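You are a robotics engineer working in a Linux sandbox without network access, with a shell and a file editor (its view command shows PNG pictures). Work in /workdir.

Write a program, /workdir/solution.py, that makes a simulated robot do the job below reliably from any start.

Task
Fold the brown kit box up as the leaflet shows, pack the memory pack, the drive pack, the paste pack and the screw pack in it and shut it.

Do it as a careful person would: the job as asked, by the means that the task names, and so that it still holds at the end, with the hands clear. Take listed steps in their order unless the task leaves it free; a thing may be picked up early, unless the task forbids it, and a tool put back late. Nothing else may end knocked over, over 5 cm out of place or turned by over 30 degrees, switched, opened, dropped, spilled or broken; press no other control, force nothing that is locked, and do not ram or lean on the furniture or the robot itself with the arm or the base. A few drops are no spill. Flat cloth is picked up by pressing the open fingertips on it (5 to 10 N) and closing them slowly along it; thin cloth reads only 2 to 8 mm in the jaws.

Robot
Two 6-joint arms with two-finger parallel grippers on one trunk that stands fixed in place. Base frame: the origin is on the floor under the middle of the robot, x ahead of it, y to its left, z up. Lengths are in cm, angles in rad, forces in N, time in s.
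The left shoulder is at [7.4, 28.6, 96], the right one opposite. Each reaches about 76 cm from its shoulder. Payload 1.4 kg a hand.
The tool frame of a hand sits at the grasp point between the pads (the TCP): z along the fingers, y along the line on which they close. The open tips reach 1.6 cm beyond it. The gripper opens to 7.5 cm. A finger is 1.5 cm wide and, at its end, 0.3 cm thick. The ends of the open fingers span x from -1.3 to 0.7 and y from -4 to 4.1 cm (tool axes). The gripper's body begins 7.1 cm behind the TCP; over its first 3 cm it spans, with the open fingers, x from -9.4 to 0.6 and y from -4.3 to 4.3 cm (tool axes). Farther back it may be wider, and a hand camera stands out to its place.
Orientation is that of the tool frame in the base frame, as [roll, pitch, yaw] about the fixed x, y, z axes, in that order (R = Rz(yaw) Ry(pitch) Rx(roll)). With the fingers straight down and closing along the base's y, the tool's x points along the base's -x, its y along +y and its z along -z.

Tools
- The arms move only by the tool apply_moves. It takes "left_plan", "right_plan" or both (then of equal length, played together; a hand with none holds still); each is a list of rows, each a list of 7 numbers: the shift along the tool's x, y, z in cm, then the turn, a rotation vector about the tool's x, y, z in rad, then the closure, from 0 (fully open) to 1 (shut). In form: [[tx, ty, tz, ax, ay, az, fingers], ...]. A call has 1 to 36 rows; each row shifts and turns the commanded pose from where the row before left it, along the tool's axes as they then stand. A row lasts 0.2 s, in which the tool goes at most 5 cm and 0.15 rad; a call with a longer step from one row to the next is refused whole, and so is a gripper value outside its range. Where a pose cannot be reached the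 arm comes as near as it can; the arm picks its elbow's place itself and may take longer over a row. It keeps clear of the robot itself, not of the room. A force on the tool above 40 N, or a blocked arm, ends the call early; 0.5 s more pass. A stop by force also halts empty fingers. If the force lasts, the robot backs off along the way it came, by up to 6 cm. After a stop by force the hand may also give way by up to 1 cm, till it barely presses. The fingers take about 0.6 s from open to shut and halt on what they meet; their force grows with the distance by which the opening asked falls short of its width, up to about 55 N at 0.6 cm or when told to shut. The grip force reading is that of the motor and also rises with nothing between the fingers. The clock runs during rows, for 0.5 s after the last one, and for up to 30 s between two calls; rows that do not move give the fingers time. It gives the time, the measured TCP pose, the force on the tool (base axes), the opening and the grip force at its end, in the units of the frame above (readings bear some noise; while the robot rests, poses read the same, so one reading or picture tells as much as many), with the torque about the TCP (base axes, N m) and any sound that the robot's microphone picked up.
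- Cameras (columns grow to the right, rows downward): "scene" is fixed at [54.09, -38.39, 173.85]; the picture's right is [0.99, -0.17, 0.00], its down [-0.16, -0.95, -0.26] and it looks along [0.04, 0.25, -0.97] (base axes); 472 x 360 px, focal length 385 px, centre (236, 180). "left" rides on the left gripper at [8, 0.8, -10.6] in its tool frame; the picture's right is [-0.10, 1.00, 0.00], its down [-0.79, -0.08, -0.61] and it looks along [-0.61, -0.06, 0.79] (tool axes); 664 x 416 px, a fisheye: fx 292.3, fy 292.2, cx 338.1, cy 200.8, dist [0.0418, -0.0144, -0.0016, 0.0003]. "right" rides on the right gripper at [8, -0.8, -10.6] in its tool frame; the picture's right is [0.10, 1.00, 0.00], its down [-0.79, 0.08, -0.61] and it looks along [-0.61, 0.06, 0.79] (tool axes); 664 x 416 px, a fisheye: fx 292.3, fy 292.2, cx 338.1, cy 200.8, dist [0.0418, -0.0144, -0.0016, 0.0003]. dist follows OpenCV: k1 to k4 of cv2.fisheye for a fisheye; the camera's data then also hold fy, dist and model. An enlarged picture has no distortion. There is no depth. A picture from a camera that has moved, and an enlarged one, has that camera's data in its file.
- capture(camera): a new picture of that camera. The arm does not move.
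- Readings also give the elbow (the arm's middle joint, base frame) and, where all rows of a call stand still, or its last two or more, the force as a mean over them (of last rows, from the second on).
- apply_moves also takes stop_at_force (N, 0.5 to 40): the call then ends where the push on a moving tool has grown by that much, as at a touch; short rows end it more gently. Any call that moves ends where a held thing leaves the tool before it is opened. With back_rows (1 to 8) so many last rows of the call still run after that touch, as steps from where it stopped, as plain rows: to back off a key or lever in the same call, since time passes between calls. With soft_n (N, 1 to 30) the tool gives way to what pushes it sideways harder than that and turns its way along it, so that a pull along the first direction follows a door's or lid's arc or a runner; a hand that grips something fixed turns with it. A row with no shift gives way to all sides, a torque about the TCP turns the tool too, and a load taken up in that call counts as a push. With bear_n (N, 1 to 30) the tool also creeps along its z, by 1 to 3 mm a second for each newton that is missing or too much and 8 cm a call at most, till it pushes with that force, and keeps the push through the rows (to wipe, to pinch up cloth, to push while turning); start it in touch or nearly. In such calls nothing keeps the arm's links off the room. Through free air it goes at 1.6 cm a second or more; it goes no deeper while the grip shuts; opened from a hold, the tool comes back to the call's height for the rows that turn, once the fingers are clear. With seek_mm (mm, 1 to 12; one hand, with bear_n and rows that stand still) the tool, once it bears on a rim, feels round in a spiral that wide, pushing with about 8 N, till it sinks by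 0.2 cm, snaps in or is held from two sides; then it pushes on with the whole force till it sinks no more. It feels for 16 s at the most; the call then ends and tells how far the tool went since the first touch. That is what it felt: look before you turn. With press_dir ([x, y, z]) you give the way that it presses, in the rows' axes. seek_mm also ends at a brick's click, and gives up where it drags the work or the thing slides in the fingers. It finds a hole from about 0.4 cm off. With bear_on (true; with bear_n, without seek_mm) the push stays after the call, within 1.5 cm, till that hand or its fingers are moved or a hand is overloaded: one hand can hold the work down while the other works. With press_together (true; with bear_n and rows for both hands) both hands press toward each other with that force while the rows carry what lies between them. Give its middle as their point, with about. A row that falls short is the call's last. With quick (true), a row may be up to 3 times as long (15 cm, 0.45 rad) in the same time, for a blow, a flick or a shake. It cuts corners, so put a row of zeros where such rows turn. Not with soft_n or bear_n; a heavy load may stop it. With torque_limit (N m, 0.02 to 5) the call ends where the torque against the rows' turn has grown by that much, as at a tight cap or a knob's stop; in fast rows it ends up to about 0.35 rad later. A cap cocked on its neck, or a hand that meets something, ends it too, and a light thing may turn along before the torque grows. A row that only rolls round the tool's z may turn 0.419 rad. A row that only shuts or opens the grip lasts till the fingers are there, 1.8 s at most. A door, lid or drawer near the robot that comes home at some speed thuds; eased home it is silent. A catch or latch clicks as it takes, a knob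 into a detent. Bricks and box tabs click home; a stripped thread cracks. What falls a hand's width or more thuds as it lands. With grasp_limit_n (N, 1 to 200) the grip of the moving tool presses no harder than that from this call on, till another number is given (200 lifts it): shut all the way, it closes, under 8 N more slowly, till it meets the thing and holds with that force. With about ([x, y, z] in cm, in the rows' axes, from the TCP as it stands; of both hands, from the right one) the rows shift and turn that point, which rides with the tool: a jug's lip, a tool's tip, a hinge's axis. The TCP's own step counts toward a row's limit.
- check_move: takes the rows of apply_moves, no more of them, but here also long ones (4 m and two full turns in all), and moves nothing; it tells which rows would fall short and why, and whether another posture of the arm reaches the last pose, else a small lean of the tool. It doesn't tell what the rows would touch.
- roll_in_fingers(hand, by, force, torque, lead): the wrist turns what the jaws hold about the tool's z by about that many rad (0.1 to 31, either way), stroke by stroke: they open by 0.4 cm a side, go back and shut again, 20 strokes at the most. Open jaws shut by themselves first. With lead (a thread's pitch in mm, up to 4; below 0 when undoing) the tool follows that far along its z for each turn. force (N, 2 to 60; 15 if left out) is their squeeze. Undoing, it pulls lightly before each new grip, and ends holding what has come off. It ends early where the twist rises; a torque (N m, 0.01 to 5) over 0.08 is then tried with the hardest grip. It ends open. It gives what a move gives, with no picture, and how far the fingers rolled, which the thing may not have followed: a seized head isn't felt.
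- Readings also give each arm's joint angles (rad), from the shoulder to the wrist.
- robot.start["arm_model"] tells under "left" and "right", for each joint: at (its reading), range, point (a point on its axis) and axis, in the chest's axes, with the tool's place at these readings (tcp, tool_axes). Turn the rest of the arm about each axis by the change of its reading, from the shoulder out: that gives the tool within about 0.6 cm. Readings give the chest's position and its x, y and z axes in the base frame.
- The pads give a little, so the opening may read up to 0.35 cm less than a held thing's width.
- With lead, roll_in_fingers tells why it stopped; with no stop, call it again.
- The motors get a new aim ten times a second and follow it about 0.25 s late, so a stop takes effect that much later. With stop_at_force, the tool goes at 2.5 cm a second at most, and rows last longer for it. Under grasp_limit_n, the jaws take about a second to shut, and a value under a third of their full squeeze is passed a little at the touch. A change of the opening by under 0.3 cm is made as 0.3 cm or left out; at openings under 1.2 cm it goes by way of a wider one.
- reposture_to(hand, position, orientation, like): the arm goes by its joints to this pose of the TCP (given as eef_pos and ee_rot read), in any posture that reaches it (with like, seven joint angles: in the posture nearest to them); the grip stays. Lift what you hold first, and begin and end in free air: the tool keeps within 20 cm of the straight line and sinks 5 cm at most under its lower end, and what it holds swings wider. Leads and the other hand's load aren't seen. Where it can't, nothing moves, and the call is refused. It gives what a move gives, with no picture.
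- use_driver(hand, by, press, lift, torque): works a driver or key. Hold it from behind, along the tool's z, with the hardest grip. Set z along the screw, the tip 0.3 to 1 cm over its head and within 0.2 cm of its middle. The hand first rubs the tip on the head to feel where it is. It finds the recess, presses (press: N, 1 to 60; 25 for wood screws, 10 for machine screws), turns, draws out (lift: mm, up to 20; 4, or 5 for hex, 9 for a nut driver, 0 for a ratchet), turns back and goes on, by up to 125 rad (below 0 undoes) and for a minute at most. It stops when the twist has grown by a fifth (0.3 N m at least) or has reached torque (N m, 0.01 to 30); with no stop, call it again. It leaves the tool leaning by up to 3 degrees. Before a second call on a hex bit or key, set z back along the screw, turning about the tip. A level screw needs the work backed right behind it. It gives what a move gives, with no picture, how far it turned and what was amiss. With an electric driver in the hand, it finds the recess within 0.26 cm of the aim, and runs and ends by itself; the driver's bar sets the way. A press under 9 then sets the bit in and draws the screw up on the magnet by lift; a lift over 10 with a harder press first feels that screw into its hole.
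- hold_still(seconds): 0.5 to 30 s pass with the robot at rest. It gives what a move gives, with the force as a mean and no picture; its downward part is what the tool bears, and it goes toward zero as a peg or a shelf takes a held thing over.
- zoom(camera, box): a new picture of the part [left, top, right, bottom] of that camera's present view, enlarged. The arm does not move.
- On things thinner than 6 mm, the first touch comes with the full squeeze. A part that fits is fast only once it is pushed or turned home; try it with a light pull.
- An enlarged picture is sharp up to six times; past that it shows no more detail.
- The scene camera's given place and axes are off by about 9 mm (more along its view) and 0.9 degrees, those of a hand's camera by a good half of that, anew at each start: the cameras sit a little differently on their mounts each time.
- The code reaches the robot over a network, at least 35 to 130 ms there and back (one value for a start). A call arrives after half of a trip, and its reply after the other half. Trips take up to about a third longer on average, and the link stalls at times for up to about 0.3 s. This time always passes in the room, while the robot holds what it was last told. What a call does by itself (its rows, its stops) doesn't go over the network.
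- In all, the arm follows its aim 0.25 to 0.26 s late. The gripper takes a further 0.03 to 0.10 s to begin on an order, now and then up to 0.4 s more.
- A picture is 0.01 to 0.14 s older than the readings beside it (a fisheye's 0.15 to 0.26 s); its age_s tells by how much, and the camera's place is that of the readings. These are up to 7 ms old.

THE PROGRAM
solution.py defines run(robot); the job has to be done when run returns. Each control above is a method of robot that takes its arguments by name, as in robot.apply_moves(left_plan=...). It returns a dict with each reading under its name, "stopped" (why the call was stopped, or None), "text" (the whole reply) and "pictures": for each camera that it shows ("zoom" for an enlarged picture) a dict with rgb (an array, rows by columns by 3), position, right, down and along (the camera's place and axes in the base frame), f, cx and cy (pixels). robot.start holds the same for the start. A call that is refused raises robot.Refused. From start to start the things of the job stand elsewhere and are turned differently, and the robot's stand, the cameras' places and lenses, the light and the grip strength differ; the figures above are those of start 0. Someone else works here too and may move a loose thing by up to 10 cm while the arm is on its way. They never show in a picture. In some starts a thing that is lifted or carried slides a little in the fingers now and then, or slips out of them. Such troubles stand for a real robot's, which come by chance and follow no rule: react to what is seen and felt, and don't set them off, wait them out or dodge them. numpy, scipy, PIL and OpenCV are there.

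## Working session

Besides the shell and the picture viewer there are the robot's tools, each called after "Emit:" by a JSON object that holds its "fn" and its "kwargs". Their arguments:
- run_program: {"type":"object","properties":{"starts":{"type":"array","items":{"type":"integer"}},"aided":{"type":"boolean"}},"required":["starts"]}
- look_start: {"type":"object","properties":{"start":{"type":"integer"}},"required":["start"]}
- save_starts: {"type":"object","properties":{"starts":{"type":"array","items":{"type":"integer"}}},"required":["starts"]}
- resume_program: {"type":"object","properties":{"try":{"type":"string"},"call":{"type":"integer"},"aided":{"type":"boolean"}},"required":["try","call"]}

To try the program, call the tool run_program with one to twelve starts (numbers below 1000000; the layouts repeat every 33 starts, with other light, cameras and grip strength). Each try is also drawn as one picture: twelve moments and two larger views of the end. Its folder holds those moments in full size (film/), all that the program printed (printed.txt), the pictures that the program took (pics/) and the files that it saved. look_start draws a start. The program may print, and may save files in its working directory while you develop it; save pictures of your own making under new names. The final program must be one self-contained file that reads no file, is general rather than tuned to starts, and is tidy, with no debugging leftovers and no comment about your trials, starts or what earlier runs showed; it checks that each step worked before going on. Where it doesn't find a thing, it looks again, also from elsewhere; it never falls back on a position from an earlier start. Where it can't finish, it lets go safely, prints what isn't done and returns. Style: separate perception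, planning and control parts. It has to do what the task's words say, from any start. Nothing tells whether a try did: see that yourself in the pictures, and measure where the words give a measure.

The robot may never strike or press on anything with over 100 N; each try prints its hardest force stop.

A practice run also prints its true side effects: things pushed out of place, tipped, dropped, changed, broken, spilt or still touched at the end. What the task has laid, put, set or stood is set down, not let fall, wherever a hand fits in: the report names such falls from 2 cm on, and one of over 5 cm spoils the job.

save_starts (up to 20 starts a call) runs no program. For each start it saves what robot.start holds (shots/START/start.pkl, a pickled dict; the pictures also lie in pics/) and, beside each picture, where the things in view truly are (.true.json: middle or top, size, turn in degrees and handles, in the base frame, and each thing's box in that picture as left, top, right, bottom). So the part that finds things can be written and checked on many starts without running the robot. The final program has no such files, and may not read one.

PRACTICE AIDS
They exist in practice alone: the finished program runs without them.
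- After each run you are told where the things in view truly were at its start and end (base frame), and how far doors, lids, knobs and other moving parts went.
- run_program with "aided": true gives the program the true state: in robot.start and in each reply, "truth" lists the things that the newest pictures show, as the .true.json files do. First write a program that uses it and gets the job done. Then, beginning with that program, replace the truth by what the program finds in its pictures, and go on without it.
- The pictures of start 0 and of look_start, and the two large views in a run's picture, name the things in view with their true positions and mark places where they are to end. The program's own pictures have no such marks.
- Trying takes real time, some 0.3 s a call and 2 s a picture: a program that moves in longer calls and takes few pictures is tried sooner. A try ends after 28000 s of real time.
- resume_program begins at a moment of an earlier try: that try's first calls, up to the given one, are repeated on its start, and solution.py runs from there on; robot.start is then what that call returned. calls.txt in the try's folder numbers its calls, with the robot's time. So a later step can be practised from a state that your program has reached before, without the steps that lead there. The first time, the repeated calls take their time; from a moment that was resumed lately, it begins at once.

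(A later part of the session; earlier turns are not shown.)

```bash
cd /workdir; cat src/45_strokes.py
```

```text
# ======================================================================== planning: strokes on the box

Strokes = namedtuple("Strokes", "cost parts")
Strokes.__doc__ = "Many ways to do a step at once: their costs, and named lists of stops in the box frame."
Plan = namedtuple("Plan", "cost side parts hold pressed tip", defaults=(None, None, None))

CREASE_MOMENT, WORN_MOMENT = 1.2, 0.85
# Past this angle a side's ears meet the front and back walls, and each degree more takes this moment.
EARS_MEET, EARS_MOMENT = 134, 3.2
WALL_MIDDLE = 0.34
REACH = {"side": 4.78, "wing": 3.89, "flap": 3.9, "front": 10.15, "lid": 15.19}
SPAN = {"side": 11.7, "wing": 10.0, "flap": 16.4, "front": 18.3, "lid": 17.5}
PLACES = {"side": (0, -2, 2, -4, 4), "wing": (0,), "flap": (0, -3, 3, -5, 5), "front": (0, -1.8, 1.8),
          "lid": (0, -3, 3)}
TURNS = np.array([(90, 0, roll) for roll in range(0, 360, 15)] + list(
    itertools.product((80, 68, 56, 45, 35), range(0, 360, 30), range(0, 360, 30))))


def finger_rings(finger):
    """Corners of three sections through the shut fingers (0) or through one of the open ones (-1, 1)."""
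    def across(thick):
        return finger * np.array([OPEN / 2, OPEN / 2 + thick]) if finger else (-thick, thick)

    return [[[x, y, z] for y in across(np.interp(z, BLADE_Z, BLADE_THICK))
             for x in (0.42, np.interp(z, BLADE_Z, BLADE_BACK))] for z in (TIP, 0.3, -1.0)]


FINGER_RINGS = np.array([finger_rings(finger) for finger in (0, 1, -1)])
FINGER_EDGES = np.array([[x, s * np.interp(z, BLADE_Z, BLADE_THICK), z] for z in np.arange(TIP, -3.6, -0.25)
                         for x in (0.42, np.interp(z, BLADE_Z, BLADE_BACK)) for s in (-1, 1)])


def kind(name):
    return name.rstrip("LR")


def overfold(rest):
    """How far a crease has to be bent to spring back to this angle."""
    return float(np.interp(rest, [0, 7, 25, 46, 92, 99], [10, 25, 53, 83, 163, 180]))


def section(x, z):
    return np.stack(np.broadcast_arrays(x, 0.0, z), -1)


class Stick:
    """The shut fingers, or one open finger's pad, at many turns and places along a crease, seen along it."""

    def __init__(self, frame, places):
        turned = pointing(*TURNS.T)
        along, finger, turn_index = (a.ravel() for a in np.meshgrid(places, (0, 1, -1), range(len(turned))))
        self.frames = frame @ pose(np.outer(along, [0, 1, 0]))
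        self.R = frame[:3, :3].T @ turned[turn_index]
        self.cost = 0.05 * np.abs(along) + 1 + turned[turn_index, 2, 2]
        self.width, self.corners = OPEN * np.abs(finger), FINGER_RINGS[finger, 0]
        self.friction = np.where(finger, 0.6, 0.35)
        rings = np.einsum("cij,crkj->crki", self.R, FINGER_RINGS[finger])
        rise = rings[:, 1:].reshape(len(along), -1, 3) - rotate(self.R, self.foremost([-1, 0, -0.3]))[:, None]
        self.ramp = np.arctan2(rise[..., 0], rise[..., 2]).min(1)
        pad = finger[:, None] * self.R[:, :, 1]
        self.keep((finger == 0) | ((pad[:, 0] > 0) & (np.abs(pad[:, 1]) < 0.52) & (pad[:, 2] < 0.02)))

    def keep(self, chosen):
        for name, value in vars(self).items():
            setattr(self, name, value[chosen])

    def foremost(self, direction):
        reach = self.corners @ (np.asarray(direction, float) @ self.R)[..., None]
        return self.corners[np.arange(len(reach)), reach[..., 0].argmax(1)]

    def against(self, reach, moment, angle, depth):
        """Pushes on a flap at this angle, with the tip `depth` past its edge."""
        a = rad(angle)
        out, ahead = section(np.cos(a), np.sin(a)), section(-np.sin(a), np.cos(a))
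        on_edge = a + self.ramp < np.pi / 2
        slope = np.where(on_edge, np.pi / 2 - self.ramp, a)
        place = CARD / 2 * (UP - ahead) + reach * out - depth[:, None] * section(np.cos(slope), np.sin(slope))
        push = moment / np.where(on_edge, reach, reach - depth)
        along = push / np.tan(np.clip(a + self.ramp + self.friction, 0.2, np.pi / 2))
        at = self.foremost(ahead - 0.3 * out if angle > 90 else [-1, 0, -0.3])
        return placed(self.frames, touch(self.R, at, place, self.width, np.outer(push, ahead) - np.outer(along, out)))


def hinge_frame(angles, name):
    """A crease's frame on the underside of the card."""
    return frames(angles)[PANELS[name].parent] @ pose(-CARD / 2 * UP) @ crease(name)


def astride(frame, places, tilts=(0, -10, 10, -20, 20, -30, 30)):
    """Makes stops for jaws that close across a crease; they lean in toward it, and tilt along it."""
    along, face, tilt = np.array(list(itertools.product(places, (1, -1), rad(tilts)))).T
    upright = rx(tilt) @ rz(face * np.pi / 2) @ rx(np.pi)
    moved = frame @ pose(np.outer(along, [0, 1, 0]))

    def stop(x, z, lean=0.0, push=(0, 0), width=OPEN, finger=1, out=0.0):
        at = np.c_[-0.4 * np.sign(upright[:, 2, 0].round(3)), finger * face * (width / 2 + out), TIP + 0 * face]
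        return placed(moved, touch(ry(-rad(lean)) @ upright, at, [x, 0, z], width, section(*push)))

    return 0.05 * np.abs(along) + (tilt / 0.4) ** 2, stop


def prise_strokes(name, angles, goal):
    """A finger stands on the table, bears with its pad on a flat panel's edge and takes it up by friction."""
    reach = REACH[kind(name)]
    lift = CREASE_MOMENT * SPAN[kind(name)] / reach
    grip = 2 + 1.8 * lift
    cost, stop = astride(hinge_frame(angles, name), PLACES[kind(name)])

    def arc(angle, force=1.0, out=0.0):
        c, s = np.cos(rad(angle)), np.sin(rad(angle))
        push = force * np.array([-grip * c - lift * s, lift * c - grip * s])
        return stop(reach * c + out, reach * s, np.interp(angle, [4.5, 25, 50], [-4.5, 15, 32]), push)

    return Strokes(cost, {
        "near": [stop(reach + 1, 1.3, -4.5), stop(reach + 0.9, 0.3, -4.5)],
        "touch": [stop(reach + 0.9, 0, -4.5, (0, -4))],
        "load": [stop(reach, 0, -4.5, (-grip - 0.8, -2.5)), stop(reach, 0, -4.5, (-grip, -1))],
        "prise": [arc(a) for a in (4, *np.linspace(10, goal, 4))],
        "away": [arc(goal, 0), stop(reach + 1, reach * np.sin(rad(goal)))]})


def sweep_strokes(name, angles, goal, scoop):
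    """The shut fingers get behind a panel's raised edge and sweep it round its crease.

    To scoop, they wait like a ramp under the panel, which the other hand then presses down on them.
    """
    start = 20 if scoop else angles[name]
    reach, moment = REACH[kind(name)], (WORN_MOMENT if angles[name] > 4 else CREASE_MOMENT) * SPAN[kind(name)]
    stick = Stick(hinge_frame(angles, name), PLACES[kind(name)])
    stick.keep(stick.ramp > (0.5 if scoop else -0.15 - rad(start) / 2))
    edge = spot(stick.frames, [reach * np.cos(rad(start)), 0, reach * np.sin(rad(start))])[:, 2]
    depth = np.clip(edge - 0.4, 0.3, 0.7 + 0.12 * reach)

    def back(way, by, up=0.0):
        return shifted(unloaded(way), rotate(stick.frames, [by, 0, 0]) + up * UP)

    first = stick.against(reach, moment, start, depth)
    sweep = np.linspace(start, goal, int((goal - start) / 15) + 2)
    if kind(name) == "side" and goal > EARS_MEET:
        sweep = np.r_[sweep[sweep < EARS_MEET - 5], EARS_MEET, goal]
    moments = moment + (kind(name) == "side") * EARS_MOMENT * np.maximum(0, sweep - EARS_MEET)
    arc = [stick.against(reach, m, a, np.minimum(depth, np.interp(a, [100, 130], [3, 0.9]))) for a, m in zip(sweep, moments)]
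    clear = np.ones(len(depth), bool)
    for way, a in zip(arc, rad(sweep)):
        idle = spot(inv(stick.frames) @ way.pose, way.at * [1, -1, 1])
        beyond = idle @ section(np.cos(a), np.sin(a))
        clear &= (way.width == 0) | (idle[:, 2] > 0.5) & (
            (idle @ section(-np.sin(a), np.cos(a)) > 0.6) | (beyond > reach + 0.5) | (beyond < 0))
    if scoop:
        parts = {"under": [back(first, 4, 1), back(first, 0)], "over": arc}
    else:
        parts = {"near": [back(first, 1.1, 3), back(first, 1.1)], "over": arc}
    if goal > 120:
        parts["away"] = [unloaded(arc[-2]), back(arc[-1], 0.5, reach)]
    else:
        parts["away"] = [back(arc[-1], 0.8 * reach), back(arc[-1], 0.8 * reach + 1, 3)]
    return Strokes(np.where(clear, stick.cost + 0.15 * norm(first.force), np.inf), parts)


def ear_strokes(name, angles, goal):
    """The shut fingers swing an ear round its upright crease; they touch it low, or else the side would give way."""
    F = frames({**angles, PANELS[name].parent: 93, name: 0})[PANELS[name].parent] @ crease(name)
    up = np.sign(F[2, 1])
    length = 6.06 if kind(name) == "ear" else 5.46
    turned = np.tile(pointing(*TURNS[TURNS[:, 0] > 40].T), (3, 1, 1))
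    follows = np.repeat([0, 0.4, 0.8], len(turned) // 3)
    rows, heights = np.arange(len(turned)), {}

    def stop(angle, off=0.0, force=0.0, lift=0.0):
        swung = F @ pose(R=ry(-rad(angle)))
        R = rz(-up * follows * rad(angle)) @ turned
        edges = apply(pose([length - 1.3, -up * 1.3, 0], swung[:3, :3].T @ R), FINGER_EDGES - [0, 0, TIP])
        on_ear = (edges[..., 0] < length + 0.1) & (edges[..., 1] * up < 2.2)
        first = np.where(on_ear, edges[..., 2], -9).argmax(1)
        heights[angle] = edges[rows, first, 1] * up + 2.45
        place = apply(swung, edges[rows, first] * [1, 1, 0] - [0, 0, CARD / 2 + off]) + lift * UP
        return touch(R, FINGER_EDGES[first], place, 0, force * swung[:3, 2])

    rest = angles[name]
    back = np.linspace(goal, max(70, rest), 4)
    parts = {"near": [stop(rest, 1, lift=4.5), stop(rest, 1)],
             "over": [stop(a, force=1.3) for a in np.linspace(rest, goal, int((goal - rest) / 22) + 2)],
             "away": [stop(a) for a in back[1:]] + [stop(back[-1], 0.7), stop(back[-1], 0.7, lift=4.5)]}
    leverage = np.array([height * np.cos(rad(angle)) for angle, height in heights.items()])
    return Strokes(1 + turned[:, 2, 2] + leverage.max(0).clip(0) - 0.3 * leverage.min(0), parts)


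def tuck_strokes(angles):
    """One finger pushes the inner wall up, over and down, while the other comes to back the front wall."""
    cost, stop = astride(hinge_frame(angles, "front"), (0, -1.5, 1.5))
    rest, bent, upright = rad(angles["front"]), rad(angles["top"] + angles["inner"]), rad(90)

    def push(front, over, force):
        a = front + over
        off = CARD / 2 + 0.3 * np.sin(over / 2)
        x, z = 5.0 * np.cos(front) + 3.6 * np.cos(a), CARD / 2 + 5.0 * np.sin(front) + 3.6 * np.sin(a)
        return stop(x + off * np.sin(a), z - off * np.cos(a), -15, force * np.array([-np.sin(a), np.cos(a)]), 6.0, -1, 0.25)

    def squeeze(x, z, lean, force):
        return stop(x, z, lean, (0, -force), (0.15 - x) / np.cos(rad(lean)), -1)

    x, z = 5 * np.cos(rest) + 5.5 * np.cos(rest + bent), 5 * np.sin(rest) + 5.5 * np.sin(rest + bent)
    first = stop(x + 1.3, z - 1.8, -15, width=6.0, finger=-1, out=0.25)
    return Strokes(cost, {
        "near": [shifted(first, 3.5 * UP), first],
        "over": [push(a, bent, 2) for a in rad(np.array([70, 90])) if a > rest + 0.2]
        + [push(upright, a, 4.5) for a in rad(np.array([25, 50, 70])) if a > bent] + [squeeze(-4.0, 5.2, -15, 4)],
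        "down": [squeeze(-4.0, 4.1, -13, 5), squeeze(-3.7, 2.9, -10, 5.5), squeeze(-3.3, 1.7, -6, 5.5),
                 squeeze(-2.9, CARD, 0, 7)],
        "home": [squeeze(-1.6, CARD, 0, 7)] + [stop(-WALL_MIDDLE, CARD, 0, (0, -7), width, 0)
                                               for width in ([0] * 4 + [1.15] * 10) * 2],
        "away": [stop(-WALL_MIDDLE, z, width=3.0, finger=0) for z in (0.5, 0.5, 0.5, 6.5)]})


def seat_strokes(angles):
    """The fingertips press on the top of the front wall till its tabs click."""
    cost, stop = astride(hinge_frame(angles, "front"), (0, -2, 2))

    def top(z, force=0):
        return stop(-0.5, z, 0, (0, -force), 0.35, 0)

    return Strokes(cost, {"near": [top(6.8), top(5.5)], "home": [top(5.15, 5), top(5.15, 13), top(5.15, 13)],
                          "away": [top(5.15), top(6.8)]})


def wall_grips(angles, walls, tilts, height=2.8):
    """Costs and stops of grips from above on standing walls, given with the places along each."""
    costs, grips = [], []
    for name, places in walls.items():
        cost, stop = astride(hinge_frame(angles, name), places, tilts)
        x = -WALL_MIDDLE if name == "front" else 4.2 * np.cos(rad(angles[name]))
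        costs.append(cost)
        grips.append(stop(x, height, angles[name] - 90, width=2.6, finger=0))
    grips = Way(*(np.concatenate(part) for part in zip(*grips)))
    clear = card_margin(grips, standing(angles)) > 0.3
    return np.concatenate(costs)[clear], picked(grips, clear)


def backing_out(way, by):
    return shifted(way, -by * way.pose[..., :3, 2])


def tilt_strokes(angles, goal):
    """The jaws take a side wall and roll the box toward its back, so that the table folds the back wall up."""
    cost, grips = wall_grips(angles, dict.fromkeys(("sideL", "sideR"), (-2, 0, 2)), np.arange(-45, 46, 10), 2.2)
    to, back = CREASES["back"]
    rolled = [placed(to @ pose(R=ry(rad(a))) @ back, grips._replace(width=0 * cost)) for a in np.linspace(0, goal, 7)]
    pressed = [way._replace(force=way.force - force * UP) for way, force in zip(rolled, (0, 0, 0, 1, 3, 5, 6))]
    clear = card_margin(grips, standing({**angles, "back": goal})) > 0.3
    return Strokes(np.where(clear, 1 + 0.1 * cost, np.inf), {
        "near": [backing_out(grips, 4.5), grips], "grip": rolled[:1], "roll": pressed, "drag": rolled[::-1],
        "open": [grips], "away": [backing_out(grips, 4.5)]})


def shut_strokes(angles):
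    """One finger takes the back wall upright and brings the lid down; the other bends the flap in behind the front wall."""
    cost, stop = astride(pose(R=rz(np.pi / 2)), (0, -2, 2, -4, 4))

    def way(angle):
        return np.array([np.cos(rad(angle)), np.sin(rad(angle))])

    def corner(back, lid):
        return [6.16, CARD / 2] + 4.79 * way(back) + 11.29 * way(back + lid)

    def on_lid(back, lid, force, width, lean=0.0, off=0.0):
        slope = max(back + lid, 90)
        tip = corner(back, lid) - np.interp(slope, [90, 130], [1.4, 2.3]) * way(slope) + (CARD / 2 + off) * way(slope - 90)
        return stop(*tip, lean, force * way(back + lid + 90), width)

    def on_flap(lid, flap, down, off, press):
        behind = corner(88, lid) - 3.0 * way(88 + lid) + (CARD / 2 + off) * way(lid - 2)
        ahead = corner(88, lid) + down * way(88 + lid + flap) + CARD / 2 * way(lid + flap - 2)
        x, z = behind - ahead
        force = press * way(178 + lid) + 0.22 * (flap - rest + 14) / down * way(178 + lid + flap)
        return stop(*ahead, np.degrees(np.arctan2(z, x)), force, np.hypot(x, z), -1)

    back, lid, rest = angles["back"], angles["lid"], min(angles["flap"], 90)
    first = on_lid(back, lid, 0, OPEN, off=1.0)
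    rise = zip(np.linspace(back, 90, 4), np.linspace(lid, max(lid, 32), 4))
    return Strokes(cost, {
        "near": [shifted(first, 7 * UP), first],
        "over": [on_lid(b, l, 0.8, 7.0) for b, l in rise] + [on_lid(90, 50, 1, 6.5), on_lid(90, 60, 1.2, 6.3)]
        + [on_flap(l, f, 3.1, 0.4, 0) for l, f in zip((63, 64, 65, 66), np.linspace(rest, 104, 4))]
        + [on_flap(l, 104, down, 0, 1.5) for l, down in ((69, 2.9), (73, 2.4), (78, 1.9))] + [on_lid(90, 78, 2, 4.5, 22)],
        "in": [on_lid(90, 80, 2.5, 5.2, 15), on_lid(90, 85, 3, 5.2, 12)],
        "home": [on_lid(90, 90, 4, 5.2, 12), on_lid(90, 91, 7, 5.2, 12)],
        "away": [on_lid(90, 90, 0, 5.2, 12), on_lid(90, 90, 0, 5.2, 12, off=4)]})


# ======================================================================== planning: which hand does what

HOLD_SPOTS = {"floor": list(itertools.product((-6, -3, 0, 3, 6), (-3.5, 0, 3.5), [CARD])),
              "lid": list(itertools.product((-7, -3.5, 0, 3.5, 7), (13.5, 16, 19), [CARD])),
              "top": [(-8.4, -5.85, 5.1), (8.4, -5.85, 5.1)]}


def fingertip(R):
    """The corner of the shut fingers' end that comes down first."""
    return np.array([0.4, 0.25, TIP]) * np.where([True, True, False], -np.tanh(8 * R[..., 2, :]), 1)


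def thinned(order, count):
    """The first few of a ranking, and ever fewer of the rest."""
    return order[np.unique(np.geomspace(1, len(order), count).round().astype(int)) - 1] if len(order) > count else order


def reachable(side, poses):
    q, stretch = inverse(side, poses)
    return np.minimum(joint_slack(q) + 0.03, stretch) > 0


def tipped(angles):
    """Pressing the raised lid flat tips the floor up; its weight opens the crease a little."""
    return {**angles, "tipped": 1, "lid": angles["lid"] - 4}


class Holds:
    """The ways in which the shut fingers can press a panel on the table while the card takes these shapes."""

    def __init__(self, room, panel, shapes):
        self.room, self.panel = room, panel
        self.spots = np.array(HOLD_SPOTS[panel])
        R = np.tile(pointing(*TURNS[TURNS[:, 0] > 40].T), (len(self.spots), 1, 1))
        which = np.repeat(np.arange(len(self.spots)), len(R) // len(self.spots))
        ways = touch(R, fingertip(R), self.spots[which], 0, -UP)
        level, card = self.spots[0, 2], np.vstack([standing(shape) for shape in shapes])
        card = cKDTree(card[card[:, 2] > level + 0.25])
        free = card.query(apply(ways.pose, on_hand(HAND_BALLS, 0)), distance_upper_bound=5)[0] - HAND_BALLS[:, 4]
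        clear = (free.min(1) > 0.4) & (apply(ways.pose, on_hand(HAND_CORNERS, 0))[..., 2].min(1) > level + 0.3)
        self.all, self.all_spots = picked(ways, clear), which[clear]

    def presses(self, ways):
        """How hard a hold at each spot has to press to keep the blank from sliding, turning or tipping."""
        if self.panel == "top":
            return np.full(len(self.spots), 10.0)
        points, forces = spot(ways.pose, ways.at), ways.force
        twist = np.cross(points - self.spots[:, None], forces)[..., 2]
        need = (np.hypot(norm(forces[:, :2]), twist / 10) / 0.45 + np.maximum(forces[:, 2], 0.8 * forces[:, 2])).max(1)
        for axis, sign in itertools.product((0, 1), (1, -1)):
            edge = (sign * PANELS[self.panel].outline[:, axis]).min()
            tipping = (forces[:, 2] * (sign * points[:, axis] - edge) - sign * forces[:, axis] * points[:, 2]).max()
            need = np.maximum(need, 1.3 * (tipping - 8) / (sign * self.spots[:, axis] - edge))
        return np.maximum(need, 8 if forces.any() else 4)

    def within_reach(self, arm, box):
        """Makes a function that gives this arm's best holds, with their costs, beside the other arm's strokes."""
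        found = np.flatnonzero(reachable(arm.side, box @ self.all.pose))
        ways = placed(box, picked(self.all, found))
        ease = slack(arm, ways._replace(force=8 * ways.force))
        cost = 1 + ways.pose[:, 2, 2] + 4 * np.maximum(0, 0.3 - ease)
        best = thinned(np.flatnonzero(ease > 0.07)[np.argsort(cost[ease > 0.07])], 900)
        ways, cost, spots = picked(ways, best), cost[best], self.all_spots[found[best]]
        q = arm.joints_for(ways.pose)
        most, own = np.minimum(22, 0.2 / np.abs(lead(arm.side, q, ways)).max(1)), balls(arm, q, ways.width)

        def beside(rival, strokes):
            press = self.presses(strokes)[spots]
            able = np.flatnonzero(press < most)
            distance = apart(own[able], rival, KEY_BALLS)
            total = cost[able] + press[able] / 10 + 0.3 * np.maximum(0, 3 - distance)
            return [(total[k], picked(ways, able[k])._replace(force=-press[able[k]] * UP))
                    for k in np.flatnonzero(distance > 0.5)[np.argsort(total[distance > 0.5])][:3]]

        return beside

    def safe(self, arm, hold, rival):
        return (slack(arm, hold) > 0.07 and self.room.margin(arm, arm.joints_for(hold.pose), 0.0) > 1
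                and apart(stop_balls(arm, hold), rival).min() > 0)

    def pressing(self, box, hold):
        """The stops on which the hand comes down on the panel."""
        level = spot(inv(box) @ hold.pose, hold.at)
        moved = frames(self.room.angles)["lid" if self.panel == "lid" else "floor"]
        raised = rotate(box, spot(moved, level - CARD / 2 * UP) - level)
        return [shifted(unloaded(hold), raised + 2.5 * UP), shifted(unloaded(hold), raised), unloaded(hold), hold]


class Step:
    """A step's strokes, and the ways in which the other hand could hold the blank down meanwhile."""

    def __init__(self, room, strokes, moving, swing, held="floor", tip_first=False):
        self.room = room
        self.pressed = tipped(room.angles) if held == "lid" else room.angles
        self.names = [name for name, part in strokes.parts.items() for _ in part]
        ways = stacked([way for part in strokes.parts.values() for way in part])
        clear = apply(ways.pose, on_hand(HAND_CORNERS, ways.width))[..., 2].min((1, 2)) > 0.3
        clear &= np.isfinite(strokes.cost)
        self.ways, self.cost = picked(ways, clear), strokes.cost[clear]
        self.keys = np.linspace(0, len(self.names) - 1, 4).round().astype(int)
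        self.still, self.checked = standing(self.pressed, skip=family(moving)), {}
        self.holds = held and Holds(room, held, [{**self.pressed, **change} for change in [{}, *swing]])
        self.tips = tip_first and Holds(room, "lid", [tipped(room.angles)])

    def fits(self, i):
        if i not in self.checked:
            self.checked[i] = card_margin(picked(self.ways, i), self.still).min() > 0.25
        return self.checked[i]

    def workers(self, arm, box):
        """Numbers and costs of some strokes that this arm can do."""
        found = np.flatnonzero(reachable(arm.side, box @ self.ways.pose[:, self.keys]).all(1))
        least = slack(arm, placed(box, picked(self.ways, np.ix_(found, self.keys)))).min(1)
        cost = self.cost[found] + 6 * np.maximum(0, 0.25 - least)
        best = thinned(np.flatnonzero(least > 0.07)[np.argsort(cost[least > 0.07])], 60)
        good = slack(arm, placed(box, picked(self.ways, found[best]))).min(1) > 0.07
        return list(zip(found[best[good]], cost[best[good]]))

    def options(self, arm, helper, box):
        """Costs of this arm's strokes, each with the holds that suit it best."""
        strokes = self.workers(arm, box)
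        if not (self.holds and strokes):
            return [(cost, arm, i, None) for i, cost in strokes]
        beside = self.holds.within_reach(helper, box)
        return [(cost + more, arm, i, hold) for i, cost in strokes for more, hold in beside(
            stop_balls(arm, placed(box, picked(self.ways, (i, self.keys))))[:, 1], picked(self.ways, i))]

    def tipping(self, helper, box, rival):
        """The stops on which the helper tips the floor up while the other hand comes under it."""
        for _, hold in self.tips.within_reach(helper, box)(rival, unloaded(picked(self.ways, 0))):
            if self.tips.safe(helper, hold, rival):
                return self.tips.pressing(box, hold)
        return None

    def plan(self, rig, box):
        """The best way to do the step with the box at this pose, or None."""
        options = [option for side in SIDES for option in self.options(rig[side], rig[OTHER[side]], box)]
        for cost, arm, i, hold in sorted(options, key=lambda option: option[0]):
            own, helper = placed(box, picked(self.ways, i)), rig[OTHER[arm.side]]
            if not self.fits(i) or self.room.margin(arm, arm.joints_for(own.pose), own.width).min() < 0.6:
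                continue
            rival = stop_balls(arm, own)
            if hold and not self.holds.safe(helper, hold, rival):
                continue
            tip = self.tips and self.tipping(helper, box, rival[:2])
            if tip is None:
                continue
            parts = {name: [] for name in self.names}
            for k, name in enumerate(self.names):
                parts[name].append(picked(own, k))
            return Plan(cost, arm.side, parts, hold and self.holds.pressing(box, hold), self.pressed, tip)
        return None


def prise_step(room, name, goal):
    return Step(room, prise_strokes(name, room.angles, goal), name, [{name: goal}])


def sweep_step(room, name, goal):
    held = "lid" if PANELS[name].parent == "lid" else "floor"
    angles = tipped(room.angles) if held == "lid" else room.angles
    scoop = name != "lid" and angles[name] < 12
    swing = [{name: a} for a in np.linspace(angles[name], goal, 4)]
    return Step(room, sweep_strokes(name, angles, goal, scoop), name, swing, held, scoop and held == "floor")


def ear_step(room, name, goal):
    return Step(room, ear_strokes(name, room.angles, goal), name, [{name: a} for a in (45, 90, 130, goal)])


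def tuck_step(room):
    swing = [{"front": 90, "top": min(a, 90), "inner": max(0, a - 90)} for a in (0, 45, 90, 135)]
    return Step(room, tuck_strokes(room.angles), "front", swing)


def seat_step(room):
    return Step(room, seat_strokes(room.angles), "front", [], None)


def tilt_step(room, goal):
    return Step(room, tilt_strokes(room.angles, goal), "floor", [], None)


def shut_step(room):
    return Step(room, shut_strokes(room.angles), "back", [{"back": 90, "lid": a} for a in (25, 40, 52, 63)], "top")
```

```bash
cd /workdir; cat src/50_control.py src/55_skills.py src/57_looking.py
```

```text
# ======================================================================== control: the arms

class Stuck(Exception):
    """A step could not be carried out."""


class Arm(ArmModel):
    """One arm: where it is, and what it was last told."""

    def __init__(self, side):
        super().__init__(side)
        self.moving = np.zeros(6)
        self.bias = np.array([0, -0.003, 0, 0, 0, 0])
        self.loaded = False
        self.q = self.width = self.squeeze = self.aim = self.goal = None

    def read(self, reply):
        self.q = np.array(reply[self.side + "_joint angles"])[[0, 1, 3, 4, 5, 6]]
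        self.width = reply[self.side + "_grip_width"]
        self.squeeze = reply[self.side + "_finger_force"]

    @property
    def rest(self):
        return self.q - PLAY * self.moving

    @property
    def pose(self):
        return self.pose_at(self.rest)

    @property
    def miss(self):
        """How far the working point of the hand is from where it was sent."""
        return spot(self.pose, self.goal.at) - spot(self.goal.pose, self.goal.at)

    def felt(self):
        """The force that the hand exerts, from how far the joints trail their aims."""
        trail = inverse(self.side, self.aim)[0] - self.q - self.bias - self.moving * FRICTION
        spread = np.array([0.002, 0.004, 0.004, 0.004, 0.003, 0.003])
        model = levers(self.side, self.q, self.goal.at) / (STIFFNESS * spread)[:, None]
        return np.linalg.lstsq(model, trail / spread, rcond=None)[0]

    def aims_for(self, stops, counts, by_joints):
        """Aims and openings that lead through the stops, allowing for friction and the wanted forces."""
        last = self.goal
        x = self.joints_for(last.pose) if np.any(last.force) else self.rest
        aims, run = [], np.zeros(6)
        for stop, count in zip(stops, counts):
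            q0, q1 = self.joints_for(last.pose), self.joints_for(stop.pose)
            for s in np.arange(1, count + 1) / count:
                q = q0 + s * (q1 - q0) if by_joints else self.joints_for(blend(last.pose, stop.pose, s))
                mix = Way(None, *(np.add(a, s * np.subtract(b, a)) for a, b in zip(last[1:], stop[1:])))
                step = q - x
                moves = np.abs(step) > 0.001
                run = np.where(moves, np.where(np.sign(step) == self.moving, run, 0) + np.abs(step), run)
                self.moving = np.where(moves, np.sign(step), self.moving)
                x = np.where(moves, q, x)
                aim = x + lead(self.side, q, mix) + self.bias + self.moving * (FRICTION + PLAY)
                aims.append((forward(self.side, np.clip(aim, Q_LOW + 0.003, Q_HIGH - 0.003)), mix.width))
            last = stop
        self.goal = last
        return aims, x, run

    def rows_to(self, T, width, parts):
        start, rows = self.aim, []
        for share in np.arange(1, parts + 1) / parts:
            now = blend(start, T, share)
            D, self.aim = inv(self.aim) @ now, now
            rows.append([*D[:3, 3].tolist(), *turn_vec(D[:3, :3]).tolist(), float(np.clip(1 - width / OPEN, 0, 1))])
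        return rows


class Rig:
    """Both arms, moved along ways given in true base coordinates."""

    def __init__(self, robot):
        self.robot = robot
        self.arms = {side: Arm(side) for side in SIDES}
        self.heard = ""
        self.read(robot.start)
        for arm in self.arms.values():
            arm.aim, arm.goal = forward(arm.side, arm.q), Way(arm.pose)

    def __getitem__(self, side):
        return self.arms[side]

    def read(self, reply):
        for arm in self.arms.values():
            arm.read(reply)
        self.heard += " ".join(re.findall(r"heard: (.*)", reply.get("text", "")))
        return reply

    def recalibrated(self):
        for arm in self.arms.values():
            arm.goal = arm.goal._replace(pose=arm.pose)

    def follow(self, ways, step=1.0, turn_step=0.07, by_joints=False, free=False, **options):
        """Moves the hands through their lists of stops together. Tells whether they got through."""
        counts = []
        for i in range(len(next(iter(ways.values())))):
            count = 1
            for side, stops in ways.items():
                last = stops[i - 1] if i else self[side].goal
                far, angle = gap(last.pose, stops[i].pose)
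                count = max(count, far / step, angle / turn_step, norm(stops[i].force - last.force) / 4)
            counts.append(int(np.ceil(count * (1.4 if by_joints else 1))))
        plans = {side: self[side].aims_for(stops, counts, by_joints) for side, stops in ways.items()}
        if not self.send({side: plan[0] for side, plan in plans.items()}, **options):
            return False
        if free:
            for side, (_, q, run) in plans.items():
                arm = self[side]
                if np.abs(q - arm.rest).max() > 0.03:
                    self.anchor(side)
                    return False
                arm.bias = arm.bias + np.where(run > 0.008, 0.3 * np.clip(q - arm.rest, -0.01, 0.01), 0)
        return True

    def move(self, side, *stops, **options):
        return self.follow({side: list(stops)}, **options)

    def send(self, aims, **options):
        """Plays the aims as rows. Tells whether the hands got to the last one."""
        count, done = len(next(iter(aims.values()))), 0
        while done < count:
            rows, sources = {side: [] for side in aims}, []
            for i in range(done, count):
                gaps = [gap(self[side].aim, aims[side][i][0]) for side in aims]
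                parts = int(np.ceil(max(max(far / 4.8, angle / 0.14, 0.001) for far, angle in gaps)))
                if sources and len(sources) + parts > 36:
                    break
                sources += [i] * parts
                for side in aims:
                    rows[side] += self[side].rows_to(*aims[side][i], parts)
            reply = self.read(self.robot.apply_moves(**{side + "_plan": rows[side] for side in rows}, **options))
            done = sources[-1] + 1
            if reply["stopped"] or "out of reach" in reply["text"]:
                goals = {side: self[side].goal for side in aims}
                for side in SIDES:
                    if side in aims:
                        self.anchor(side)
                    elif reply["stopped"]:
                        self.command(side, self[side].aim)
                lost = re.search(r"row (\d+).*left the tool", reply["text"])
                if not lost or any(self[side].loaded for side in aims):
                    return False
                done = min(sources[int(lost[1]) - 1] + 1, count - 1 + (len(sources) == 1))
                for side in aims:
                    self[side].goal = goals[side]
        return True

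    def command(self, side, T):
        """Tells the arm its pose anew; a stop may have changed it."""
        arm = self[side]
        try:
            self.read(self.robot.reposture_to(
                hand=side, position=T[:3, 3].tolist(), like=np.insert(inverse(side, T)[0], 2, 0).tolist(),
                orientation=Rotation.from_matrix(T[:3, :3]).as_euler("xyz").tolist()))
            arm.aim = T
        except self.robot.Refused:
            arm.aim = forward(side, arm.q)

    def anchor(self, side):
        """Lets the arm rest where it is."""
        arm = self[side]
        self.command(side, forward(side, np.clip(arm.q + arm.bias, Q_LOW + 0.003, Q_HIGH - 0.003)))
        arm.goal = Way(arm.pose, arm.goal.width, at=arm.goal.at)

    def push_through(self, side, stops, most=6.0, **options):
        """Follows the stops one by one, adding up to `most` newtons where the fingertip strays from them."""
        arm, extra = self[side], np.zeros(3)
        for stop in stops:
            for _ in range(3):
                if not self.move(side, stop._replace(force=stop.force + extra), **options):
                    return False
                lever = levers(side, arm.q, stop.at)
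                give = 100 * lever.T @ (lever / STIFFNESS[:, None]) + 0.12 * np.eye(3)
                extra = extra - 0.9 * np.linalg.solve(give, arm.miss)
                spent = norm(extra) > most
                extra *= min(1, most / norm(extra))
                if norm(arm.miss) < 0.5 or spent:
                    break
            trace("~", arm)
        return True

    def settle(self, side, within=0.15):
        arm = self[side]
        for _ in range(3):
            if norm(arm.miss) > within:
                self.move(side, arm.goal, free=True)

    def grip(self, side, width, **options):
        arm = self[side]
        arm.goal = arm.goal._replace(width=width)
        return self.send({side: [(arm.aim, width)]}, **options)

    def travel(self, room, side, way, load=None):
        """Takes the hand through free air to a stop. Tells whether there was a way."""
        arm = self[side]
        for _ in range(3):
            route = find_route(arm, self[OTHER[side]], room, arm.joints_for(arm.goal.pose), arm.joints_for(way.pose),
                               max(arm.width, way.width), load)
            if route is None:
                return False
            stops = [way._replace(pose=arm.pose_at(q)) for q in route[:-1]] + [way]
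            if self.move(side, *stops, by_joints=True, free=True, step=4.5, turn_step=0.13):
                return True
        return False

    def park(self, room, side):
        way = park_way(side, self[side].goal.width)
        return gap(self[side].pose, way.pose)[0] < 3 or self.travel(room, side, way)


# ======================================================================== control: carrying out strokes

PACE = {"near": 0.7, "touch": 0.5, "load": 0.6, "prise": 1.0, "under": 1.1, "press": 0.8, "drag": 1.2, "over": 0.9, "down": 0.6,
        "home": 0.5, "away": 1.5, "roll": 1.0, "in": 0.6}


def bring(rig, room, ways):
    """Takes the hands through free air to their stops, parking a hand that is in the way."""
    for order, parked in ((list(ways), []), (list(ways), [OTHER[list(ways)[0]]]), (list(ways)[::-1], SIDES)):
        for side in parked:
            rig.park(room, side)
        if all(rig.travel(room, side, ways[side]) for side in order):
            return
    raise Stuck("no free way for the arms")


def press(rig, side, stops):
    rig.settle(side, 0.25)
    rig.move(side, *stops[1:], step=0.8)
    trace("hold", rig[side])


def let_up(rig, side, stops):
    rig.move(side, *stops[-2::-1], step=0.8)


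def carry_out(rig, room, plan, dwell=0):
    """Does a planned step. Tells whether the hands got through it."""
    side, helper = plan.side, OTHER[plan.side]
    arm, first = rig[side], next(iter(plan.parts.values()))[0]
    angles, scoops = room.angles, "under" in plan.parts
    early = plan.tip or (not scoops and plan.hold)
    if not plan.hold:
        rig.park(room, helper)
        bring(rig, room, {side: first})
    elif plan.tip or (early and "tipped" in plan.pressed):
        rig.park(room, side)
        bring(rig, room, {helper: early[0]})
    else:
        bring(rig, room, {helper: plan.hold[0], side: first})
    if early:
        press(rig, helper, early)
        room.angles = tipped(angles) if plan.tip else plan.pressed
    through = gap(arm.goal.pose, first.pose)[0] < 0.1 or rig.travel(room, side, first)
    room.angles = angles
    holding = early
    if through:
        rig.settle(side)
        offset = np.zeros(3)
        for name, part in plan.parts.items():
            if through or name in ("open", "away"):
                if name == "in":
                    let_up(rig, helper, holding)
                    holding = None
                if name in ("grip", "open"):
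                    rig.grip(side, part[0].width)
                elif name in ("over", "in"):
                    through = rig.push_through(side, part, step=PACE[name])
                else:
                    through &= rig.move(side, *[shifted(way, offset) for way in part], step=PACE[name])
                if name == "touch":
                    offset[2] += np.clip(arm.miss[2], -0.6, 0.6)
                if name == "load":
                    offset[:2] += np.clip(arm.miss[:2], -1, 1)
                if name in ("over", "roll", "home") and dwell and not (name == "over" and "home" in plan.parts):
                    rig.read(rig.robot.hold_still(seconds=dwell))
                trace(name, arm)
                if name == "under":
                    if plan.tip:
                        let_up(rig, helper, plan.tip)
                        through &= rig.travel(room, helper, plan.hold[0])
                        trace("rests", arm)
                    holding = through and plan.hold
                    if holding:
                        press(rig, helper, plan.hold)
    if holding:
        let_up(rig, helper, holding)
    return through


def act(rig, room, hands):
    """Takes one hand or both through their named lists of stops together."""
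    for side in SIDES:
        if side not in hands:
            rig.park(room, side)
    bring(rig, room, {side: parts["near"][0] for side, parts in hands.items()})
    through = True
    for name in next(iter(hands.values())):
        if name in ("grip", "open"):
            for side, parts in hands.items():
                rig.grip(side, parts[name][0].width)
        elif through or name == "away":
            through &= rig.follow({side: parts[name] for side, parts in hands.items()}, step=PACE[name])
    return through


# ======================================================================== control: looking

class Eyes:
    """Takes the pictures and keeps the room's model up to date."""

    def __init__(self, rig, room):
        self.rig, self.room = rig, room

    def capture(self, *cameras):
        robot = self.rig.robot
        self.rig.read(robot.hold_still(seconds=0.5))
        return [View(self.rig.read(robot.capture(camera=camera))["pictures"][camera], self.rig.arms.get(camera))
                for camera in cameras]

    def view(self, points, variant=0):
        """Takes the hands to where they see these points, and their pictures from there."""
        ways = paired_viewpoints(self.rig, self.room, points, variant)
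        try:
            bring(self.rig, self.room, ways)
        except Stuck:
            pass
        return self.capture(*SIDES)

    def find_blank(self):
        """Finds the flat blank and a first measure of the arms' errors; gives the pictures."""
        rig, room = self.rig, self.room
        first = [View(picture, rig.arms.get(name)) for name, picture in rig.robot.start.get("pictures", {}).items()]
        for attempt in range(3):
            for side in SIDES:
                rig.park(room, side)
            views = self.capture("scene")
            if attempt or len(first) < 3:
                first = self.view(pose([32 + 8 * attempt, 10, TABLE])[None, :3, 3] + card_points(FLAT), attempt)
            views += [view for view in first if view.arm]
            box = locate(views, Sighting(pose([40, 10, TABLE]), FLAT), rad(np.arange(0, 360, 5)), 45).box
            fixes = [(view, *fix) for view in views for fix in [resect(view, box, (1.5, 0.05))] if fix]
            if fixes:
                self.fixes = [fix for fix in fixes if fix[0].arm]
                room.box = adjust(self.fixes, rig, box)
                return views
        raise Stuck("the box was not found")

    def chart(self, views):
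        """Finds the packs and their tray, and maps what else stands on the table."""
        room, scene = self.room, views[0]
        fix = resect(scene, room.box, (0.9, 0.016))
        if fix:
            scene.pose = room.box @ fix[0]
        level = TABLE + TRAY_FLOOR + 0.9
        anchor = find_pack(views[:3], "paste", [50, -10, level], 40)
        if anchor is None:
            anchor = find_pack(views, "paste", [50, -10, level], 40)
        if anchor is None:
            raise Stuck("the packs were not found")
        packs = {name: find_pack(views, name, anchor[:3, 3], 18) for name in PACKS}
        room.packs = {name: T for name, T in packs.items() if T is not None}
        room.tray = find_tray(room.packs)
        room.table, room.taken, room.fixed = map_table(views, room.box, room.tray)
        room.take_stock()

    def survey(self):
        """Measures the arms' errors on the flat blank, and maps the table."""
        rig, room = self.rig, self.room
        views = self.find_blank()
        self.chart(views)
        for side in SIDES:
            rig.park(room, OTHER[side])
            for way in varied_viewpoints(rig[side], room, 8):
                if rig.travel(room, side, way):
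                    view, = self.capture(side)
                    fix = resect(view, room.box, (1.5, 0.05))
                    if fix:
                        views.append(view)
                        self.fixes.append((view, *fix))
                        room.box = adjust(self.fixes, rig, room.box)
                        rig.recalibrated()
        self.chart(views)
        return views
```

```bash
cd /workdir; cat x/spy.py x/t1.py x/p2.py x/draw.py
```

```text
import pickle,time
np.set_printoptions(precision=2,suppress=True,linewidth=170)
TRUE_NAME={'front':'front wall','top':'wall top','inner':'inner wall','back':'back wall','lid':'lid','flap':'lid flap','sideL':'left side','sideR':'right side','earL':'left front ear','earR':'right front ear','heelL':'left back ear','heelR':'right back ear','wingL':'left lid wing','wingR':'right lid wing'}
class Spy:
    def __init__(s,robot):
        s.r=robot; s.start=robot.start; s.Refused=robot.Refused; s.truth={}; s.t=0; s.n=0; s.take(robot.start)
    def take(s,r):
        s.t=r.get('t',s.t); s.last=r
        for t in r.get('truth',[]) or []: s.truth[t['name'].replace('brown kit box ','')]=t
    def __getattr__(s,name):
        def call(**kw):
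            try: r=getattr(s.r,name)(**kw)
            except s.Refused as e: print('  REFUSED',name,str(e)[:100]); raise
            s.take(r); s.n+=1
            if name in('apply_moves','reposture_to','hold_still'):
                odd=[l for l in r['text'].split('\n') if l and not l.startswith(('t:','left_','right_','chest','left joints','right joints','stops so far'))]
                if odd: print('  !!',s.t,str(odd)[:130])
            return r
        return call
    def box(s):
        b=s.truth['brown kit box']; return pose([*b['centre'][:2],74],rz(np.radians(b['yaw'])))
    def angles(s):
        a={n:s.truth[TRUE_NAME[n]]['now'] if TRUE_NAME[n] in s.truth else 0. for n in HINGES}
        seen=[t['name'][14:] for t in s.last.get('truth',[]) or []]
        if 'lid' in seen and 'back wall' not in seen and not s.truth['brown kit box']['tilt']:
            p=spot(inv(s.box()),s.truth['lid']['pivot']); a['back']=np.degrees(np.arctan2(p[2]-.14,p[1]-6.16))
        return a
    def say(s,*names):
        b=s.truth['brown kit box']
        return f"[{b['centre'][0]},{b['centre'][1]},{b['yaw']:.0f}"+(f" TILT{b['tilt']}" if b['tilt'] else '')+'] '+' '.join(f"{k}={v:.0f}" for k,v in s.angles().items() if abs(v)>1.5 and (not names or k in names))
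def save_state(spy,rig,tag,extra=None):
    pickle.dump((spy.n,{k:dict(a.__dict__,goal=tuple(a.goal)) for k,a in rig.arms.items()},spy.truth,extra),open(f'state_{tag}.pkl','wb')); print('#',tag,'call',spy.n)
def load_state(spy,rig,run,tag):
    spy.n,A,truth,extra=pickle.load(open(f'/workdir/runs/{run}/state_{tag}.pkl','rb'))
    for k,d in A.items(): rig[k].__dict__.update(d,goal=Way(*d['goal']))
    spy.truth=truth; spy.take(spy.start); return extra
def scene_at(spy,p,half):
    if not hasattr(scene_at,'c'): scene_at.c=spy.start.get('pictures',{}).get('scene') or spy.capture(camera='scene')['pictures']['scene']
    c=scene_at.c; d=np.asarray(p)-c['position'];z=d@c['along'];u=c['cx']+c['f']*(d@c['right'])/z;v=c['cy']+c['f']*(d@c['down'])/z;h=half*c['f']/z
    return spy.zoom(camera='scene',box=[float(x) for x in(max(0,u-h*1.3),max(0,v-h),min(472,u+h*1.3),min(360,v+h))])
CAL={0: {'left': [0.007, -0.0118, 0.0042, 0.0602, -0.0042, -0.015, 1.7726, 0.3076, -0.4436, -0.207, 0.0277, -0.025, -0.0017, 0.0004, 0.0021], 'right': [-0.0158, -0.0143, 0.007, 0.005, -0.0115, 0.0174, -0.0397, 0.2711, -0.1185, -0.4584, 0.2258, -0.3472, 0.0007, 0.0008, 0.0041]}, 9: {'left': [0.0002, -0.0171, 0.0109, -0.0198, 0.0222, -0.0137, 0.0078, -0.3492, 0.0386, 0.1447, 0.4, 0.1203, -0.0097, -0.0019, -0.0013], 'right': [0.0079, -0.0133, 0.0028, 0.0323, 0.0258, 0.0589, 1.1338, -0.2319, -0.2032, -0.1028, -0.0909, -0.7378, 0.0009, -0.009, -0.0026]}, 20: {'left': [0.0115, -0.0235, 0.0162, 0.057, 0.0467, 0.0521, 1.9381, -0.6013, -0.4282, -0.087, 0.1868, -0.0783, -0.0006, 0.003, 0.0005], 'right': [0.0055, -0.0124, -0.0031, 0.0374, 0.0492, 0.0161, 0.4564, 0.3793, -0.314, -0.8678, 0.1001, 0.8943, -0.0002, -0.0016, 0.0035]}}
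SPY=[None]
QUIET=["down","home",'hold','near','away','under','rests','touch','load']
def trace(name,arm):
    if name in QUIET: return
    s=SPY[0]; B=s.box()[:3,:3].T
    f=lambda v:','.join('%.1f'%x for x in v)
    print(f' {name} m {f(B@arm.miss)} f {f(B@arm.felt())}',s.say(*getattr(s,'focus',())))
def begin(robot,run=None,tag=None,cal=None):
    spy=Spy(robot); SPY[0]=spy; rig=Rig(spy); room=Room(); spy.rig=rig
    if run: load_state(spy,rig,run,tag)
    if cal is not None:
        for k in SIDES: rig[k].errors=np.array(CAL[cal][k]); rig[k].goal=Way(rig[k].pose)
    sync(spy,room,False); return spy,rig,room
def sync(spy,room,look=True):
    if look:
        r=spy.capture(camera='scene'); seen={t['name'].replace('brown kit box ','') for t in r['truth']}
        if 'brown kit box' not in seen or any(TRUE_NAME[n] not in seen for n in getattr(spy,'focus',())[:2]):
            room.angles=spy.angles()
            for k in SIDES: spy.rig.park(room,k)
            spy.capture(camera='scene')
    room.box=spy.box(); room.angles=spy.angles()
def do(spy,rig,room,label,step,*focus,**kw):
    t=time.time(); p=step.plan(rig,room.box); spy.focus=focus
    if not p: print(label,'NO PLAN'); return False
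    h=p.hold and p.hold[-1]
    print(label,p.side,f'cost {p.cost:.1f} z',room.box[:3,:3].T@list(p.parts.values())[0][0].pose[:3,2],h and ('hold',spot(inv(room.box)@h.pose,h.at)[:2],h.force[2].round()))
    ok=carry_out(rig,room,p,**kw); sync(spy,room); print(' ->',ok,spy.say(*focus)); return ok
def stepwise(names):
    old=Rig.move
    def move(self,side,*stops,**o):
        if o.get('step') in [PACE[n] for n in names] and not o.get('by_joints'):
            ok=True
            for w in stops:
                ok&=old(self,side,w,**o); trace('. %.2f %.2f'%(spot(w.pose,w.at)[2]-74,SPY[0].truth['brown kit box']['centre'][2]),self[side])
            return ok
        return old(self,side,*stops,**o)
    Rig.move=move
def drag(spy,rig,room,x,y,a,n=4):
    T=pose([x,y,74],rz(rad(a)))
    for k in range(n):
        far,ang=gap(room.box,T)
        if far<1.2 and ang<rad(5): break
        t=time.time(); p=move_plan(rig,room,T); t=time.time()-t
        if not p: print('NO DRAG'); return
        d={s:(spot(inv(room.box)@v['drag'][0].pose,v['drag'][0].at)[:2].round(0).tolist()) for s,v in p.items()}
        ok=act(rig,room,p); spy.focus=(); sync(spy,room); print('drag',ok,d,'grip' in list(p.values())[0],f'{t:.1f}s',(x,y,a),'->',spy.say('lid','sideL','sideR'))
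def run(robot):
    spy,rig,room=begin(robot,'058_start9','tilt'); QUIET[:]=['near','hold']
    do(spy,rig,room,'shut',shut_step(room),'back','lid','flap','wingL','wingR',dwell=8)
    for k in SIDES: rig.park(room,k)
    sync(spy,room); print(spy.say())
    save_state(spy,rig,'shut')
    scene_at(spy,spot(room.box,[0,3,3]),13)
    spy.hold_still(seconds=30); sync(spy,room); print(spy.say())
from draw import *
ims=[]; rooms={}
for n in range(33):
    class R: start=pickle.load(open(f'/workdir/shots/{n}/start.pkl','rb'))
    rig=Rig(R); P=R.start['pictures']; t=time.time(); room=Room()
    V=[View(P['scene'])]+[View(P[k],rig[k]) for k in SIDES]
    F=[resect(v,locate(V,Sighting(pose([40,10,74]),FLAT),rad(np.arange(0,360,6)),45).box,(1.5,.05)) for v in V[:1]]
    room.box=true_box(n); T=truth(n)
    for v in V[1:]:
        f=resect(v,room.box,(1.5,.05))
        if f: v.pose=room.box@f[0]
    V=[v for v in V if not v.arm or agreement([v],Sighting(room.box,FLAT))>.2]
    try: Eyes(rig,room).chart(V)
    except Stuck as e: print(n,e); continue
    print(n,' '.join('%s %.1f/%.0f'%(k[0],norm(p[:2,3]-T[k+' pack']['centre'][:2]),(np.degrees(heading(p))-T[k+' pack']['yaw']+90)%180-90) for k,p in room.packs.items() if k+' pack' in T),'tray','goods tray' in T and '%.1f/%.0f'%(norm(room.tray[:2,3]-T['goods tray']['centre'][:2]),(np.degrees(heading(room.tray))-T['goods tray']['yaw']+90)%180-90),len(room.fixed),end=' | ' if n%2==0 else '\n')
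    im=map_image(room)[40:360,60:520].copy(); cv2.putText(im,str(n),(5,25),0,.8,(255,255,255),2); ims.append(im)
sheet(ims,6,260,182)
import sys,pickle,json,glob,time; sys.path.insert(0,'/workdir/tmp')
from sol import *
np.set_printoptions(precision=2,suppress=True,linewidth=170)
def overlay(view,s,crop=True,scale=2):
    im=cv2.resize(view.lens['rgb'][...,::-1],None,fx=scale,fy=scale,interpolation=cv2.INTER_CUBIC).copy()
    e=visible_edges(view,panel_poses(s)); r,k=edge_response(view,e,2)
    for p,rim,q,kk in zip(e.pixel,e.rim,r.max(1),k[:,2]):
        c=(160,160,160) if not kk else (0,0,255) if q<.4 else (0,255,0) if rim else (255,255,0)
        cv2.circle(im,tuple(int(v) for v in (p+.5)*scale),1,c,-1)
    if crop and len(e.pixel):
        a=np.maximum((e.pixel.min(0)-20)*scale,0).astype(int); b=((e.pixel.max(0)+20)*scale).astype(int); c=im[a[1]:b[1],a[0]:b[0]]
        if c.size: im=c
    return im
def sheet(ims,cols,w,h,name='/workdir/tmp/s.png'):
    S=np.zeros((h*-(-len(ims)//cols),w*cols,3),np.uint8)
    for i,m in enumerate(ims):
        f=min(w/m.shape[1],h/m.shape[0]); m=cv2.resize(m,(min(w,int(m.shape[1]*f)),min(h,int(m.shape[0]*f))),interpolation=cv2.INTER_AREA); S[i//cols*h:i//cols*h+m.shape[0],i%cols*w:i%cols*w+m.shape[1]]=m
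    cv2.imwrite(name,S)
def true_box(n):
    for f in glob.glob(f'/workdir/shots/{n}/pics/*.true.json'):
        for b in json.load(open(f))['things']:
            if b['name']=='brown kit box': return pose([*b['centre'][:2],74],rz(rad(b['yaw'])))
def xya(T): return np.r_[T[:2,3],np.degrees(heading(T))]
def map_image(room,shapes=()):
    im=np.zeros(GRID.shape[:2]+(3,),np.uint8); im[room.table]=(170,120,70); im[room.taken]=(60,60,200)
    im=cv2.resize(im,None,fx=2,fy=2,interpolation=cv2.INTER_NEAREST)
    px=lambda P:np.int32(((np.asarray(P)[...,:2]-GRID[0,0,:2])/CELL*2)[...,::-1])
    for p in room.fixed: cv2.circle(im,tuple(px(p).tolist()),2,(int(p[2]-74)*8,)*3,-1)
    rect=lambda T,s:px(apply(T,[[a*s[0]/2,b*s[1]/2,0] for a,b in((1,1),(1,-1),(-1,-1),(-1,1))]))
    cv2.polylines(im,[rect(room.tray,TRAY)],True,(255,255,255))
    for k,T in room.packs.items(): cv2.fillPoly(im,[rect(T,PACKS[k])],{'drive':(255,0,0),'memory':(0,0,255),'paste':(0,200,0),'screw':(0,230,230)}[k])
    for b,c in [(room.box,(90,150,200))]+list(shapes):
        for k in NAMES: cv2.polylines(im,[px(apply(b,np.pad(PANELS[k].outline,((0,0),(0,1)))))],True,c)
    return im[::-1,::-1].copy()
def truth(n):
    d={}
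    for f in glob.glob(f'/workdir/shots/{n%33}/pics/*.true.json'):
        for b in json.load(open(f))['things']: d[b['name']]=b
    return d
```

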